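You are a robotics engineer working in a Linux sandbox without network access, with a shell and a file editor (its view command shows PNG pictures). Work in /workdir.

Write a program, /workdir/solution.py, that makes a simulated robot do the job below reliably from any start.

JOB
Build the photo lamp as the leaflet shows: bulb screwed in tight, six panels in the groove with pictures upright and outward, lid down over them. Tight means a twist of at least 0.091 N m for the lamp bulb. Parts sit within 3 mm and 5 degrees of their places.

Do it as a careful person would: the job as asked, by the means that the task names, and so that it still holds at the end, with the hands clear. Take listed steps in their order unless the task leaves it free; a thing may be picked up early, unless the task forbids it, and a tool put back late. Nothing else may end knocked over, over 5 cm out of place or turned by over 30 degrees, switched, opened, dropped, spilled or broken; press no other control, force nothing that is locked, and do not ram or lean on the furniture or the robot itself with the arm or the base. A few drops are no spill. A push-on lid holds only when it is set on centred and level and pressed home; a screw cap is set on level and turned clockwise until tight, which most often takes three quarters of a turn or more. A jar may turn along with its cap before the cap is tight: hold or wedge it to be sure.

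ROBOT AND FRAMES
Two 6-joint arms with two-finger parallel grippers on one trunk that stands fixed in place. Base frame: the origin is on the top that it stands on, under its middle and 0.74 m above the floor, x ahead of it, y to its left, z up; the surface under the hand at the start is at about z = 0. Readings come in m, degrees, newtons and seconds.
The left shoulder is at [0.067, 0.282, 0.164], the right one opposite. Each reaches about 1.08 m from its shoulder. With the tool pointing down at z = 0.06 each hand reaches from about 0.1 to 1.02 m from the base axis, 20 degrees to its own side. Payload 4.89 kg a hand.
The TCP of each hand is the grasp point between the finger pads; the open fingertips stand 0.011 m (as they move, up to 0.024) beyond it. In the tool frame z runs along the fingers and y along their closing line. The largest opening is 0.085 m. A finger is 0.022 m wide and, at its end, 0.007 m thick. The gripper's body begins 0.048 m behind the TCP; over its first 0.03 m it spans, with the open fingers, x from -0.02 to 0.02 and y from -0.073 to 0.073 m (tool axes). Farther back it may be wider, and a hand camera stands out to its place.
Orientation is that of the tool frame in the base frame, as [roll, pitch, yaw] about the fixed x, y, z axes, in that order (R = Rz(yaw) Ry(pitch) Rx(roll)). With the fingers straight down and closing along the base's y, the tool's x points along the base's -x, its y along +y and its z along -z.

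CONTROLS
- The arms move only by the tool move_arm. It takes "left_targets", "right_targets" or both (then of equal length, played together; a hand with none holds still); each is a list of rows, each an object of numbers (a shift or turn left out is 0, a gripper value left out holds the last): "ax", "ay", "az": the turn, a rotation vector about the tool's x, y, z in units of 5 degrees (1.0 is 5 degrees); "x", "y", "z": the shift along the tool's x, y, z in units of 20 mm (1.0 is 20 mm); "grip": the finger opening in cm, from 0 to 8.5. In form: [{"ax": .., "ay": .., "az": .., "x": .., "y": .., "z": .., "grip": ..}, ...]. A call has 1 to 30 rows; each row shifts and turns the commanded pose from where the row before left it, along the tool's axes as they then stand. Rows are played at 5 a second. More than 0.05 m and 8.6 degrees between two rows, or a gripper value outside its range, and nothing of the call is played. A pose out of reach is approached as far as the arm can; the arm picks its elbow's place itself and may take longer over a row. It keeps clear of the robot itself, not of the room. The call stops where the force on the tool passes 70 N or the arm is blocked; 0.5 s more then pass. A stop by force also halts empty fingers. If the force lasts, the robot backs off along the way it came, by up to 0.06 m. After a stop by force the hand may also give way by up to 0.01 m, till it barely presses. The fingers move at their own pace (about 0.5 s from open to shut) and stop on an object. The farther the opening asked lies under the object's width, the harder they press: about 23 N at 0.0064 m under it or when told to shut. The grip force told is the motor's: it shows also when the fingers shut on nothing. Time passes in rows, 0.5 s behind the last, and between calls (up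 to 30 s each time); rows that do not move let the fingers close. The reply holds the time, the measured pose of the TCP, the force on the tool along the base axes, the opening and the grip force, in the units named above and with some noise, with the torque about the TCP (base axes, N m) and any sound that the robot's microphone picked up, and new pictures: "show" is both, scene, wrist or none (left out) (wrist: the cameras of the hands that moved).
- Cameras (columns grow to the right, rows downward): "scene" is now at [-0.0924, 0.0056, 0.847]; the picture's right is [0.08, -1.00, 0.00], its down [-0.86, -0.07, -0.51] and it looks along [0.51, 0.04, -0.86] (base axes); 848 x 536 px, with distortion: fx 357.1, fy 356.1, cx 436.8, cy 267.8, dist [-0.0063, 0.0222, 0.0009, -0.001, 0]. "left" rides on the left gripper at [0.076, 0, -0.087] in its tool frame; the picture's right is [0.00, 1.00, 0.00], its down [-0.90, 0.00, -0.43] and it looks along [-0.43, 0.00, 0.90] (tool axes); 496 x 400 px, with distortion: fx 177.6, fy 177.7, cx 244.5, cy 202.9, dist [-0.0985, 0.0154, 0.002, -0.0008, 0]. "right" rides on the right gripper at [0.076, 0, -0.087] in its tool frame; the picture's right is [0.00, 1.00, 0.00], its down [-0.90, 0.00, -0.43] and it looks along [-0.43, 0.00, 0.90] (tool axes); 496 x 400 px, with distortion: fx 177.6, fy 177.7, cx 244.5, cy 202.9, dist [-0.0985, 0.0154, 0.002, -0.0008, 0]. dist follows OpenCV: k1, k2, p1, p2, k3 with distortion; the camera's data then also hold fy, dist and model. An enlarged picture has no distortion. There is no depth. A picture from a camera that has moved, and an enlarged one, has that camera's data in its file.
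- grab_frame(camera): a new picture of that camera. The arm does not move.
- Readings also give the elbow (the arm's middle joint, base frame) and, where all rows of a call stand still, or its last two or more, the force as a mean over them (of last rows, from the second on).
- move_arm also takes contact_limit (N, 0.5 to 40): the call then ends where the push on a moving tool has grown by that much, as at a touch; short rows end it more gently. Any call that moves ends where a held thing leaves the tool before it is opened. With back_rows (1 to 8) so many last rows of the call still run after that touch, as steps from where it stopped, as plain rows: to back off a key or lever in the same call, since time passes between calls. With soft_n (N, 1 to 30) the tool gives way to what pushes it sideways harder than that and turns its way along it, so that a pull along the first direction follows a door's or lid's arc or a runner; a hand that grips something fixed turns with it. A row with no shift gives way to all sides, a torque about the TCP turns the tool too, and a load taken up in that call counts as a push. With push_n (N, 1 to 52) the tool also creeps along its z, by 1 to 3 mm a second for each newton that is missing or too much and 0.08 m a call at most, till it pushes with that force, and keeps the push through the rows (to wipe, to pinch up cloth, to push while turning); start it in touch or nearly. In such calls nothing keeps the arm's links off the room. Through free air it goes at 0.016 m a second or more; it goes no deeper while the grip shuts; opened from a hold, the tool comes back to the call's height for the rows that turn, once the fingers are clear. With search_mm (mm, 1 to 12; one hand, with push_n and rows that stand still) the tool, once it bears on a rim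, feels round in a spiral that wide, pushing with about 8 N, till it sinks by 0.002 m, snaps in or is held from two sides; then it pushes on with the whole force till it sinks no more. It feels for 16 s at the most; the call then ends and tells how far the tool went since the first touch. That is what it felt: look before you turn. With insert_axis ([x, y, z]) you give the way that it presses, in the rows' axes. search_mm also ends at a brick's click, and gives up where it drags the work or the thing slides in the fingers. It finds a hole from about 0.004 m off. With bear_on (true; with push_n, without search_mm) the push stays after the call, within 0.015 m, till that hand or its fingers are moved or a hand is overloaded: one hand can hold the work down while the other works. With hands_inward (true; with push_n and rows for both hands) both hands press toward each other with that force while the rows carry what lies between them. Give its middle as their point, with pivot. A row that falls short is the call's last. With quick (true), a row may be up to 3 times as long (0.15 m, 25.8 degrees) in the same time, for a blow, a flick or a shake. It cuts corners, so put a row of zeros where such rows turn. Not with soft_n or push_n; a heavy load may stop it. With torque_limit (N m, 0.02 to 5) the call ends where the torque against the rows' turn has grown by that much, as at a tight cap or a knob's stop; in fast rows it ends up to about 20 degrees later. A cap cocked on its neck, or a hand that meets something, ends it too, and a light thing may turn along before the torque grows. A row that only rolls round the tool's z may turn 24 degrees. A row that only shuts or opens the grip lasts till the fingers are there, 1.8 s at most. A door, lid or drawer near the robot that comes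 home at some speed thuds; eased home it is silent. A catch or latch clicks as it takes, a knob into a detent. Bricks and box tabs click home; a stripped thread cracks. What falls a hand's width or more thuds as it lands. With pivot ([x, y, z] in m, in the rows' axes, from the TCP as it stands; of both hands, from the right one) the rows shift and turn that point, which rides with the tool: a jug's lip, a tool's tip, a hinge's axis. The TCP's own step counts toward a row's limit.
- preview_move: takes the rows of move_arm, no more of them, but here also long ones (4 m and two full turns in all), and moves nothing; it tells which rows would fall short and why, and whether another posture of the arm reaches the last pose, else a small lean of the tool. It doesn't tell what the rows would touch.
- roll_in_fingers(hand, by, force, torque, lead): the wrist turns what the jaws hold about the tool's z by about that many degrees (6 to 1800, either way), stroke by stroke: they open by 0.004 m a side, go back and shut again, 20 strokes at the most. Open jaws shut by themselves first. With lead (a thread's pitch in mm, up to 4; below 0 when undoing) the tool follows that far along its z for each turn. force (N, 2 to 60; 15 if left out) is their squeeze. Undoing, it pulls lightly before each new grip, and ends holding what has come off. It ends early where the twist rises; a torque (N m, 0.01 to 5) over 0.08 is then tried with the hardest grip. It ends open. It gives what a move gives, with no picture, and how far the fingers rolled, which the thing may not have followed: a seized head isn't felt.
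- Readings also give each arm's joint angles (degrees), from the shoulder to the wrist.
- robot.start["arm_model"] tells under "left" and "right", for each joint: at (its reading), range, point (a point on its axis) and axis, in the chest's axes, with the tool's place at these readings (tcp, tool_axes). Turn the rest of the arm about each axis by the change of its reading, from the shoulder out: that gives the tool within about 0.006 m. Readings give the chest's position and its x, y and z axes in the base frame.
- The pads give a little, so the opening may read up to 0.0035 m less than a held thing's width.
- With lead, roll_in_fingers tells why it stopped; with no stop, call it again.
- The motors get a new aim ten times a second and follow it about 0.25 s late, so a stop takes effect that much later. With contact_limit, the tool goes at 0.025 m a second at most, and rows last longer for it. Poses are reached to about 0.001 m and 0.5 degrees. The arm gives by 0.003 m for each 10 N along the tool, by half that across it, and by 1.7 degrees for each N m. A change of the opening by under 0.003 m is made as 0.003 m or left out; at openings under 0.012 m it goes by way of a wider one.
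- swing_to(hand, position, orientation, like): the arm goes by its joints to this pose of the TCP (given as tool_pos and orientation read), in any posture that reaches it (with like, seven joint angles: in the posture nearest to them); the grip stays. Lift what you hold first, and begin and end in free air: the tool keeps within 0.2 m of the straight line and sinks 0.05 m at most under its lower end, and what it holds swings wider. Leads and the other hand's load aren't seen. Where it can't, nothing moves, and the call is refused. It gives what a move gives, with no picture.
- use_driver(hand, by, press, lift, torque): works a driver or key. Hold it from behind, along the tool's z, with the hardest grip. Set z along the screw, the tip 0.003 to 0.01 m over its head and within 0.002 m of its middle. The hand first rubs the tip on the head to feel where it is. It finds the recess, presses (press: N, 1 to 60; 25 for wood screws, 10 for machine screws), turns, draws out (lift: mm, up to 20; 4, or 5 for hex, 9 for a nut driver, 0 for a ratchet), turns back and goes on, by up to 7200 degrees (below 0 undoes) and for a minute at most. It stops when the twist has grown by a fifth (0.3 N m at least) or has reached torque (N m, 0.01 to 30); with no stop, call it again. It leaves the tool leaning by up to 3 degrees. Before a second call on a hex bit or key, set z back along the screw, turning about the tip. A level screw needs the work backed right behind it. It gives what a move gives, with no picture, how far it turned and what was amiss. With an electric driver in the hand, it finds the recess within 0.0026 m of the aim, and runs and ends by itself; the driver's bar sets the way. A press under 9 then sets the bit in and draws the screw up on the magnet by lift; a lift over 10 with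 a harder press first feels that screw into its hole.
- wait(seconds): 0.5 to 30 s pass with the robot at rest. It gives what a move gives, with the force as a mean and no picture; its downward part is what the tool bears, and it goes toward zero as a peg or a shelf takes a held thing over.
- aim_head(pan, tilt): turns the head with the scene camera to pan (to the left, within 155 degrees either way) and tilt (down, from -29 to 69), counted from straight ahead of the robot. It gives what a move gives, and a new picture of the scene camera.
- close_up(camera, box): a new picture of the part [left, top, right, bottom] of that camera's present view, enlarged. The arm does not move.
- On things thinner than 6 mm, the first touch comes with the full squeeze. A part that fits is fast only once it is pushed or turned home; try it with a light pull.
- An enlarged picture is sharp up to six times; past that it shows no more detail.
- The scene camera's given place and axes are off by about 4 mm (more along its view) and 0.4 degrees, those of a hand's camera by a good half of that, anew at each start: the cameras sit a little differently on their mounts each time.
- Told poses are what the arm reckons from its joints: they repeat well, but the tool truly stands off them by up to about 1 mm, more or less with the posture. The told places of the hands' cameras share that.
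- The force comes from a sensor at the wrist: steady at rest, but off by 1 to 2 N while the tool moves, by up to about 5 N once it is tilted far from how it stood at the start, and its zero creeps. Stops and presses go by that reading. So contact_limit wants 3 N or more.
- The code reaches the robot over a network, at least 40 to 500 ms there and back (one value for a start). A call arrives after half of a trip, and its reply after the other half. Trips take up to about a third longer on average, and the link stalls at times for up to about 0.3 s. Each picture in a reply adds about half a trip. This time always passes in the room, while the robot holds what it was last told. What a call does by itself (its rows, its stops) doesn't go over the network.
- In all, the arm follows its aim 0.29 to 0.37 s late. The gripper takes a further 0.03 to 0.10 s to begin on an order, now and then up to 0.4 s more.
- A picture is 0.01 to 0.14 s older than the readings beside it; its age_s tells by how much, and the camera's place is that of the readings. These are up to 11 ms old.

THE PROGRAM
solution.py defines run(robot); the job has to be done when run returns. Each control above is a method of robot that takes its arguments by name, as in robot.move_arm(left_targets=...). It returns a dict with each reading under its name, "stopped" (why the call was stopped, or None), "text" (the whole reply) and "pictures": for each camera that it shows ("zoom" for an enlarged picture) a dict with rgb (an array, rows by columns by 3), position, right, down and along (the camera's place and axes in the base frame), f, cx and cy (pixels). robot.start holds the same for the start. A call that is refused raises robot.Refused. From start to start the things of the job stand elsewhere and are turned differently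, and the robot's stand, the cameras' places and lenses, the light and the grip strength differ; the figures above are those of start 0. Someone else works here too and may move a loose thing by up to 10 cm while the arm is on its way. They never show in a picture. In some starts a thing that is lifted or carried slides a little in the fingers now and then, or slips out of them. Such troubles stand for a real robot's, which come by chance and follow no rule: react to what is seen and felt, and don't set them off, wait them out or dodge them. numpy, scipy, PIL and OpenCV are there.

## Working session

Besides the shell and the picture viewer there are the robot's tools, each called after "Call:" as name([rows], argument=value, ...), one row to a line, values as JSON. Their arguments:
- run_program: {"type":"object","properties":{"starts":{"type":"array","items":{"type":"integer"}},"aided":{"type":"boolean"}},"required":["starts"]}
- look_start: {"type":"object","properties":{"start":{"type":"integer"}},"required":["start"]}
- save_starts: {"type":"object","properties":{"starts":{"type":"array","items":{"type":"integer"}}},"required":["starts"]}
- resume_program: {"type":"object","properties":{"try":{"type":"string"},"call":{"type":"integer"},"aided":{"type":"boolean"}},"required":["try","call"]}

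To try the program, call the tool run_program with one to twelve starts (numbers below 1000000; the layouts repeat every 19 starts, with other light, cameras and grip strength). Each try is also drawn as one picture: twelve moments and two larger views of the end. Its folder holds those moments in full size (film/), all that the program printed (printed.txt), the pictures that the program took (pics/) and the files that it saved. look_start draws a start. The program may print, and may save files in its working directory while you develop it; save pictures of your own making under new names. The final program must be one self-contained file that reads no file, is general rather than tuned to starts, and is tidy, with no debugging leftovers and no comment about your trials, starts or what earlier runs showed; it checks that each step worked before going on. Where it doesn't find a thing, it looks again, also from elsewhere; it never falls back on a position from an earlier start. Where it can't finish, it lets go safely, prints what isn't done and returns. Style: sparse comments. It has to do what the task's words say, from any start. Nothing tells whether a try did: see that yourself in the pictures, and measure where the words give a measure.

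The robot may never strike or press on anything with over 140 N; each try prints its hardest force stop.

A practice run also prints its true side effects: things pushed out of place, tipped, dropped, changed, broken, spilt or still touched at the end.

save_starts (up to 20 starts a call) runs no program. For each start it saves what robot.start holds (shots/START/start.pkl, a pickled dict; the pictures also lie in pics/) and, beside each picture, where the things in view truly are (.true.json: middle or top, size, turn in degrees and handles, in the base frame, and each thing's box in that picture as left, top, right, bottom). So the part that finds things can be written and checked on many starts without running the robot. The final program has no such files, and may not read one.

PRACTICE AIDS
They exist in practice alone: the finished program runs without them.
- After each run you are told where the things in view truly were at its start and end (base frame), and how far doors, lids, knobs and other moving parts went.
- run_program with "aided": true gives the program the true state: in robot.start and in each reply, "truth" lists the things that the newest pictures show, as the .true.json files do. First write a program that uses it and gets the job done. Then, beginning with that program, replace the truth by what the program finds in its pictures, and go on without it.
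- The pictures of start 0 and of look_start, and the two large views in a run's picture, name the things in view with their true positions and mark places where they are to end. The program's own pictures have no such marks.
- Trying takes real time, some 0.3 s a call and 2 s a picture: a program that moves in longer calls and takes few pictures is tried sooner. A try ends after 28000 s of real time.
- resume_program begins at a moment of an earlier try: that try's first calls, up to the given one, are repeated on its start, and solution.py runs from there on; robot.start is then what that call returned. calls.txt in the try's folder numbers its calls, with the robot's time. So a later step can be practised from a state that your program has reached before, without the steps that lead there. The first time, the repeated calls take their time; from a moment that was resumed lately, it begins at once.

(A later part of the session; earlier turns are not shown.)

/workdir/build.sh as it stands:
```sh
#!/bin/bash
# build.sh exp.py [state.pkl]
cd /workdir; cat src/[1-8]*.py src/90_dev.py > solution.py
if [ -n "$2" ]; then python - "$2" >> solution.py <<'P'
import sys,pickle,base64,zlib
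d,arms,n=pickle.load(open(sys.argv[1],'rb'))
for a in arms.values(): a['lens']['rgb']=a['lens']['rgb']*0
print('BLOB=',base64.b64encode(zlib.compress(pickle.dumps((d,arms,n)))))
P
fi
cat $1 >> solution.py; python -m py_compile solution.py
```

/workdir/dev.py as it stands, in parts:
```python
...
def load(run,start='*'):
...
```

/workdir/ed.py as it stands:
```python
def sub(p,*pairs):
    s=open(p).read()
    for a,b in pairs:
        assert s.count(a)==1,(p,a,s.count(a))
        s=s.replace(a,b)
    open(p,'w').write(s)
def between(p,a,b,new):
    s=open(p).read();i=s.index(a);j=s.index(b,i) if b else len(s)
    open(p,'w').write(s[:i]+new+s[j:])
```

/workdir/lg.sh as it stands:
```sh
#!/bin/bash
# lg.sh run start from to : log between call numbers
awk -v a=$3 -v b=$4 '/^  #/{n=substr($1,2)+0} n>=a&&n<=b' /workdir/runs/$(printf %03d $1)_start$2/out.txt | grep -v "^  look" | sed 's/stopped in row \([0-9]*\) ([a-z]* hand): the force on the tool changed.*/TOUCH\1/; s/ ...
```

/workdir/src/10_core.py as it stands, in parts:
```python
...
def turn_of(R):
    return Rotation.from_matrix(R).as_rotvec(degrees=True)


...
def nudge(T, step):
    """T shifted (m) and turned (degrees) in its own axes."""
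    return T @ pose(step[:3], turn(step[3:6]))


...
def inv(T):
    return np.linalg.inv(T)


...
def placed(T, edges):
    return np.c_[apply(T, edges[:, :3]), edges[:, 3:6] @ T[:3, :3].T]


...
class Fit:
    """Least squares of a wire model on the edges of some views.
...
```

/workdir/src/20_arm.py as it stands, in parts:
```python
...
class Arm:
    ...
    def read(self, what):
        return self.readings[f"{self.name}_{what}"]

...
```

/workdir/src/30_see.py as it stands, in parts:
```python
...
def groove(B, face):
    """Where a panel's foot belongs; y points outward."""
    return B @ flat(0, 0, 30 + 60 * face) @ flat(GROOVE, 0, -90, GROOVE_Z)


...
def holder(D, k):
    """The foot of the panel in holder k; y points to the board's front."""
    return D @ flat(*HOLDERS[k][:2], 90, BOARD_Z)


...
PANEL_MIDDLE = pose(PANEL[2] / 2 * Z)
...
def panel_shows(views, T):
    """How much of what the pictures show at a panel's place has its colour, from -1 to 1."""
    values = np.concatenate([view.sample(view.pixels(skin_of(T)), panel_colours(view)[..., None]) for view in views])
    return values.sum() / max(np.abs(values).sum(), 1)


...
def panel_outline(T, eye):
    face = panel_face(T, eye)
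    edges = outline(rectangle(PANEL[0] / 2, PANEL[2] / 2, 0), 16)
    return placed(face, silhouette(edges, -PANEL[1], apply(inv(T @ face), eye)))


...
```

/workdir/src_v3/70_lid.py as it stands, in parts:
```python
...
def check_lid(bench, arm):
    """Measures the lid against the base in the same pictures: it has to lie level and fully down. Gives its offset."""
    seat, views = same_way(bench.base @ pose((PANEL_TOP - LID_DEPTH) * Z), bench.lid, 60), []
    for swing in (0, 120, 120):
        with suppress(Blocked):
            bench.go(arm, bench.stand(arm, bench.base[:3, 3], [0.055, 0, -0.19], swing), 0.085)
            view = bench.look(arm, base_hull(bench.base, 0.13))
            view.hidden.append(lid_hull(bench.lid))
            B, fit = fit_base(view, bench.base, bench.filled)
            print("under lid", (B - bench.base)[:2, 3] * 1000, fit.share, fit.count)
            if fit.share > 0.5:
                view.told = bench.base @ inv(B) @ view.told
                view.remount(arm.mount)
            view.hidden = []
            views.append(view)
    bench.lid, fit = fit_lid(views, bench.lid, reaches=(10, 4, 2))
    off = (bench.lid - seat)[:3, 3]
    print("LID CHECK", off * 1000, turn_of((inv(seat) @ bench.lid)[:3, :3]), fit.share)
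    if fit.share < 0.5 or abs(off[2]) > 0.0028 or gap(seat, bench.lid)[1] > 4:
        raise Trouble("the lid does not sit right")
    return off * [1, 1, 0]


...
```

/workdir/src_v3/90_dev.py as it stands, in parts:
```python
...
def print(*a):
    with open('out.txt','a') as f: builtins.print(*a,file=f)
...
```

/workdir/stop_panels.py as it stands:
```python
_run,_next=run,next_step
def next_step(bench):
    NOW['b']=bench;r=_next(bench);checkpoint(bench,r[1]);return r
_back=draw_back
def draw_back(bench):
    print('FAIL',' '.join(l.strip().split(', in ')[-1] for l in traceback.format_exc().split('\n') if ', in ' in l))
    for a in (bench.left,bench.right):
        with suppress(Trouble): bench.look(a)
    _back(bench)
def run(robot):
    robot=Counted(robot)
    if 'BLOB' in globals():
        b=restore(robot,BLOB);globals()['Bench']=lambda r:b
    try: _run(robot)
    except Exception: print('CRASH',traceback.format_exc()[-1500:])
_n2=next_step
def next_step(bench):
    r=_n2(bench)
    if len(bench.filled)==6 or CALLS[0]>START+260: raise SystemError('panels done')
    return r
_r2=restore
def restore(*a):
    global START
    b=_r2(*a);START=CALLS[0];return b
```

View /workdir/m1.png

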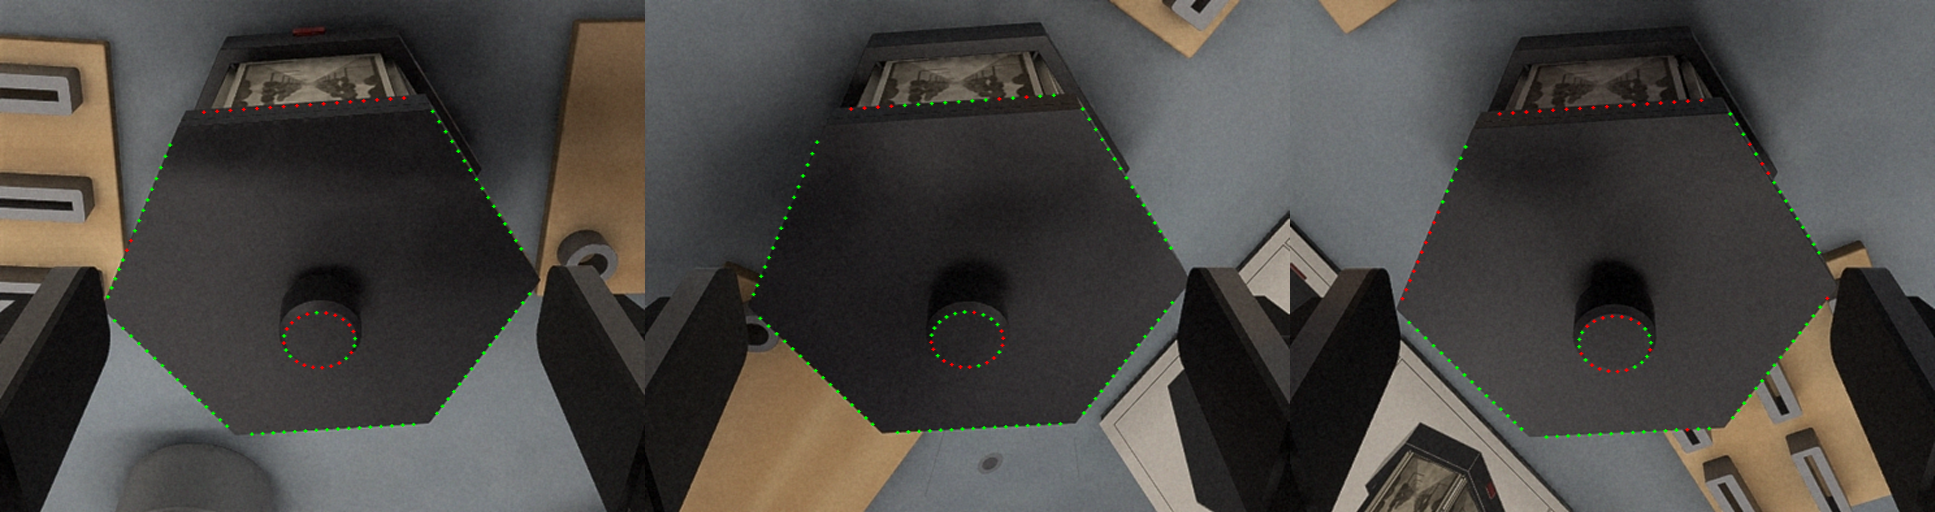

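```bash
cd /workdir; python - <<'E'
from ed import *
sub('src/70_lid.py',("if fit.share < 0.5 or abs(off[2])","if fit.share < 0.35 or abs(off[2])"))
E
grep CHECKP runs/035_start71/out.txt | sed -n 6,9p; sed -i 's/if len(bench.filled)==6 or CALLS\[0\]>START+260/if len(bench.filled)>N0 or CALLS[0]>START+260/; s/global START/global START,N0/; s/START=CALLS\[0\];return b/START=CALLS[0];N0=len(b.filled);return b/' stop_panels.py; tail -9 stop_panels.py
```

```text
CHECKPOINT 218 panel 2 of 6
CHECKPOINT 257 panel 2 of 6
CHECKPOINT 330 panel 3 of 6
CHECKPOINT 372 panel 3 of 6
_n2=next_step
def next_step(bench):
    r=_n2(bench)
    if len(bench.filled)>N0 or CALLS[0]>START+260: raise SystemError('panels done')
    return r
_r2=restore
def restore(*a):
    global START,N0
    b=_r2(*a);START=CALLS[0];N0=len(b.filled);return b
```

```bash
cd /workdir; ./build.sh stop_panels.py runs/035_start71/state330.pkl
```

```text
(no output)
```

Call:
resume_program(try="runs/035_start71", call=330)

```text
start 71: the program ran to its end; ended at 994 s after 152 calls; force stops 0; side effects: none; picture: runs/038_start71/film.png
truly, at the start (base frame, m): photo lamp base middle [0.254, -0.124, 0.02], turned 167.0 degrees; photo panel middle [0.174, 0.128, 0.054], turned -91.0 degrees; photo panel middle [0.227, 0.127, 0.054], turned -91.0 degrees; photo panel middle [0.284, 0.127, 0.054], turned -91.0 degrees; photo panel middle [0.173, 0.028, 0.054], turned -91.0 degrees; photo panel middle [0.226, 0.027, 0.054], turned -91.0 degrees; photo panel middle [0.283, 0.027, 0.054], turned -91.0 degrees; photo lamp lid middle [0.246, -0.471, 0.026], turned -22.0 degrees; lamp bulb middle [0.271, -0.266, 0.022], turned 129.0 degrees; photo lamp leaflet middle [0.521,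 -0.166, 0.133], turned -97.0 degrees; lid board middle [0.222, -0.367, 0.012], turned -80.0 degrees; folded cleaning cloth middle [0.89, 0.26, 0.13], turned 180.0 degrees; panel board middle [0.226, 0.077, 0.012], turned -91.0 degrees
truly, at the end (base frame, m): photo lamp base middle [0.254, -0.126, 0.02], turned 167.0 degrees; photo panel middle [0.258, 0.027, 0.03], turned 179.0 degrees; photo panel middle [0.201, -0.142, 0.057], turned -73.0 degrees; photo panel middle [0.285, 0.126, 0.054], turned -91.0 degrees; photo panel middle [0.242, -0.18, 0.057], turned -13.0 degrees; photo panel middle [0.295, -0.166, 0.057], turned 47.0 degrees; photo panel middle [0.284, 0.026, 0.054], turned -91.0 degrees; photo lamp lid middle [0.246, -0.471, 0.026], turned -22.0 degrees; lamp bulb middle [0.254, -0.126, 0.06], turned 95.0 degrees; photo lamp leaflet middle [0.521, -0.166, 0.133], turned -97.0 degrees; lid board middle [0.222, -0.367, 0.012], turned -80.0 degrees; panel board middle [0.227, 0.077, 0.012], turned -91.0 degrees
```

```bash
cd /workdir; ./lg.sh 38 71 330 600 150 | awk '/LOOSE|PLAN|loose|Trouble|TOUCH|STOP|DRAG|wiped|held|PASS|stands|foot|REGRIP|CRASH/' | cut -c1-140 | head -30; ./build.sh stop_panels.py runs/035_start71/state372.pkl
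```

```text
LOOSE 0.3801 [0.2582 0.0278 0.0316] [-0.6479 0.0444 0.7605] [-0.0356 -0.999 0.028] 0.6634 69
 #357 go l [0.2264,0.0275,0.1697] err [0. 0. 0.] [0. 0. 0.] F [0.0,0.7,-0.8] T -0.02 w 0.0 20.9 STOP9 the held thing left the tool; the comm
Trouble with panel 3 of 6: the panel slipped out of the fingers
LOOSE 0.6394 [0.2489 0.0286 0.039] [0.0349 -0.0625 0.9974] [0.0178 0.9979 0.0619] 0.2777 40
LOOSE 0.6394 [0.2246 0.0281 0.0501] [-0.9999 0.0137 -0.0019] [-0.0018 0.0044 1.] 0.5208 100
LOOSE 0.6325 [0.248 0.0288 0.0405] [0.0283 -0.1078 0.9938] [0.0307 0.9938 0.1069] 0.2876 42
LOOSE 0.6325 [0.2248 0.0279 0.0497] [-0.9999 0.0135 -0.0072] [-0.0072 0.0043 1.] 0.5416 104
LOOSE 0.6349 [0.2486 0.0286 0.0421] [-0.0147 -0.1073 0.9941] [0.01 0.9942 0.1075] 0.25 36
LOOSE 0.6349 [0.2247 0.028 0.0494] [-0.9999 0.0084 -0.008] [-0.0079 0.0119 0.9999] 0.5625 108
LOOSE 0.5000 [0.2583 0.0279 0.0311] [-0.6656 0.0349 0.7455] [-0.0291 -0.9994 0.0207] 0.79 79
PLAN left 0.004 [0. 0. 0.064] [0.0079 -0.0119 -0.9999] False 0.0015
loose grasp [-0.0094 -0.368 1.4237] [-0.1,0.8,-1.3]
held panel [1.1545 -0.0403 2.9069] [-0.1292 -0.4887 -0.1145] 0.9615 75
held panel [-0.4481 0.2652 -0.2572] [0.1992 0.4158 0.2633] 0.9743 76
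REGRIP
 #469 go l [0.2983,-0.1675,0.0843] err [0. 0. 0.] [0. 0. 0.] F [0.3,0.2,-0.4] T 0.0 w 0.0039 21.9 TOUCH5
stands -3.1950 [-0.4657 0.0452 0.6716]
held panel 0.0
foot [-0.2627 -0.3307 13.6587]
 #480 go l [0.2949,-0.164,0.0753] err [0. 0. 0.] [0. 0. 0.] F [0.1,0.5,-0.3] T -0.01 w 0.0039 22.2 TOUCH16
foot after [-0.0367 0.0806 0.0598]
CRASH Traceback (most recent call last):
```

```bash
cd /workdir; cat > t30.py <<'E'
from dev import *
import re
from multiprocessing import Pool
def fit_sunk(views,T,slack,reaches,low=0.015):
    def moved(x): return nudge(T@PANEL_MIDDLE,x)@inv(PANEL_MIDDLE)
    shapes={v:panel_outline(T,v.eye) for v in views};shapes={v:e[e[:,2]>low] for v,e in shapes.items()}
    fit=Fit(views,lambda x,v:(placed(moved(x),shapes[v]),0),slack,reaches);return moved(fit.x),fit
def job(d):
    run,start=int(d.split('/')[-1][:3]),d.split('start')[-1]
    L=open(d+'/out.txt').read().split('\n'); last=[];out=[];V=None;n=0
    for l in L:
        m=re.match(r'  look (\d+)',l)
        if m: last.append(int(m[1]))
        if l.startswith('search'): last=[]
        if l.startswith('LOOSE') and n<6 and len(last)>1:
            n+=1
            V=V or load(run,start)
            views=[V[i] for i in last[-3:]];st=views[0].state
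            mid=np.array(l.split('[')[1].split(']')[0].split(),float)
            vac=[('g%d'%f,groove(st['base'],f)) for f in range(6) if f not in st['filled']]+[('h%d'%k,holder(st['board'],k)) for k in range(6) if k not in st['waiting']]
            for name,G in vac:
                if np.linalg.norm(G[:2,3]-mid[:2])<.06 and panel_shows(views,G)>.6:
                    T,fit=fit_sunk(views,G,(.002,.002,.002,2,2,2),(8,4,2));D=inv(G)@T
                    out.append('%d %s v%d %s share %.2f n %d col %.2f d %s rot %s | cem %s z %.0f'%(run,start,last[-3:][0],name,fit.share,fit.count,panel_shows(views,G),(D[:3,3]*1000).round(),turn_of(D[:3,:3]).round(),l.split()[-2][:4],mid[2]*1000))
            last=[]
    return out
with Pool(4) as p:
    R=sum(p.map(job,sorted(glob.glob('/workdir/runs/029*')+glob.glob('/workdir/runs/03[01258]*'))),[])
print('\n'.join(R))
E
python t30.py
```

```text
29 38 v76 h4 share 0.59 n 78 col 0.61 d [-1.  1.  3.] rot [-0.  1. -0.] | cem 0.57 z 54
29 42 v47 g2 share 0.66 n 68 col 0.67 d [-0. -1. -4.] rot [-2.  0.  0.] | cem 0.75 z 57
29 48 v74 h0 share 0.59 n 78 col 0.69 d [-1.  1. -3.] rot [0. 1. 0.] | cem 0.77 z 54
30 44 v30 h5 share 0.50 n 66 col 0.64 d [-1. -1.  0.] rot [-1. -1.  0.] | cem 0.68 z 54
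30 52 v82 h1 share 0.57 n 75 col 0.81 d [-4. -2.  1.] rot [-2.  1.  1.] | cem 0.30 z 64
30 53 v29 h5 share 0.88 n 116 col 0.84 d [-0.  0.  0.] rot [0. 0. 0.] | cem 0.76 z 54
30 53 v47 g1 share 0.91 n 87 col 0.89 d [0. 0. 0.] rot [ 0. -0. -0.] | cem 0.72 z 57
30 55 v34 g2 share 0.55 n 51 col 0.68 d [ 0. -5. -0.] rot [-3.  0. -0.] | cem 0.79 z 57
30 56 v42 g0 share 0.93 n 82 col 0.89 d [ 0. -0.  0.] rot [ 1. -0. -0.] | cem 0.73 z 57
31 53 v37 g1 share 0.92 n 93 col 0.90 d [-1. -0.  0.] rot [-2. -0. -0.] | cem 0.77 z 57
31 55 v40 g2 share 0.63 n 58 col 0.71 d [-1. -2. -4.] rot [-1. -0. -0.] | cem 0.67 z 57
31 55 v78 h0 share 0.76 n 100 col 0.78 d [-0. -1. -0.] rot [-1. -0.  0.] | cem 0.61 z 54
32 61 v37 g2 share 0.98 n 95 col 0.82 d [-1. -0.  0.] rot [-0.  0. -0.] | cem 0.81 z 57
32 63 v46 g3 share 0.72 n 55 col 0.94 d [-0.  0. -4.] rot [-1. -0. -0.] | cem 0.49 z 89
32 63 v55 g3 share 0.74 n 50 col 0.96 d [-0. -0. -3.] rot [-1. -0. -0.] | cem 0.30 z 76
32 63 v61 g3 share 0.74 n 53 col 0.97 d [-1. -0. -3.] rot [-1. -0. -0.] | cem 0.39 z 84
32 63 v67 g3 share 0.79 n 59 col 0.95 d [-1. -1. -6.] rot [-3.  0.  0.] | cem 0.27 z 80
32 63 v76 g3 share 0.86 n 70 col 0.94 d [-1. -0. -4.] rot [-1.  1.  1.] | cem 0.35 z 85
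32 63 v82 g3 share 0.98 n 46 col 0.96 d [-2. -5. -4.] rot [-4.  1.  1.] | cem 0.44 z 95
35 71 v50 h4 share 0.52 n 65 col 0.69 d [ 2. -3. -3.] rot [-2. -3. -2.] | cem 0.60 z 63
35 71 v61 h4 share 0.69 n 86 col 0.70 d [-1.  0. -0.] rot [-0.  0. -0.] | cem 0.69 z 54
35 72 v31 h2 share 0.62 n 82 col 0.61 d [-0.  1. -4.] rot [ 2. -1.  0.] | cem 0.76 z 54
38 71 v12 h1 share 0.47 n 62 col 0.78 d [-1.  2. -0.] rot [ 1. -0.  0.] | cem 0.27 z 39
38 71 v18 h1 share 0.47 n 62 col 0.78 d [-1.  2. -1.] rot [1. 0. 0.] | cem 0.28 z 40
38 71 v24 h1 share 0.45 n 59 col 0.78 d [-1.  2. -1.] rot [2. 0. 0.] | cem 0.25 z 42
```

```bash
cd /workdir && ls && wc -l src/* && cat build.sh
```

```text
R.npy
__pycache__
all.png
brief.sh
build.sh
bulbviews.pkl
common.py
dev.py
drop.py
e1.py
e2.py
e3.py
e4.py
e5.py
ed.py
exp.py
fal.py
fallen.pkl
fallen2.pkl
full.py
geo1.py
lg.sh
m1.png
m2.png
m3.png
mont.py
pics
plan.py
runs
s2.sh
shots
solution.py
src
src_v1
src_v2
src_v3
start0
stop_bulb.py
stop_panels.py
sum.sh
t1.py
t10.py
t11.py
t12.py
t13.py
t14.py
t15.py
t16.py
t17.py
t18.py
t19.py
t2.py
t20.py
t21.py
t22.py
t23.py
t24.py
t25.py
t26.py
t27.py
t28.py
t29.py
t3.py
t30.py
t31.py
t32.py
t33.py
t34.py
t35.py
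t36.py
t37.py
t38.py
t4.py
t5.py
t6.py
t7.py
t8.py
t9.py
truth.txt
x0.npy
   327 src/10_core.py
   299 src/20_arm.py
   492 src/30_see.py
   267 src/40_bench.py
   222 src/50_bulb.py
   139 src/60_panels.py
   273 src/63_loose.py
    55 src/66_leans.py
   147 src/70_lid.py
    54 src/80_run.py
    42 src/90_dev.py
  2317 total
#!/bin/bash
# build.sh exp.py [state.pkl]
cd /workdir; cat src/[1-8]*.py src/90_dev.py > solution.py
if [ -n "$2" ]; then python - "$2" >> solution.py <<'P'
import sys,pickle,base64,zlib
d,arms,n=pickle.load(open(sys.argv[1],'rb'))
for a in arms.values(): a['lens']['rgb']=a['lens']['rgb']*0
print('BLOB=',base64.b64encode(zlib.compress(pickle.dumps((d,arms,n)))))
P
fi
cat $1 >> solution.py; python -m py_compile solution.py
```

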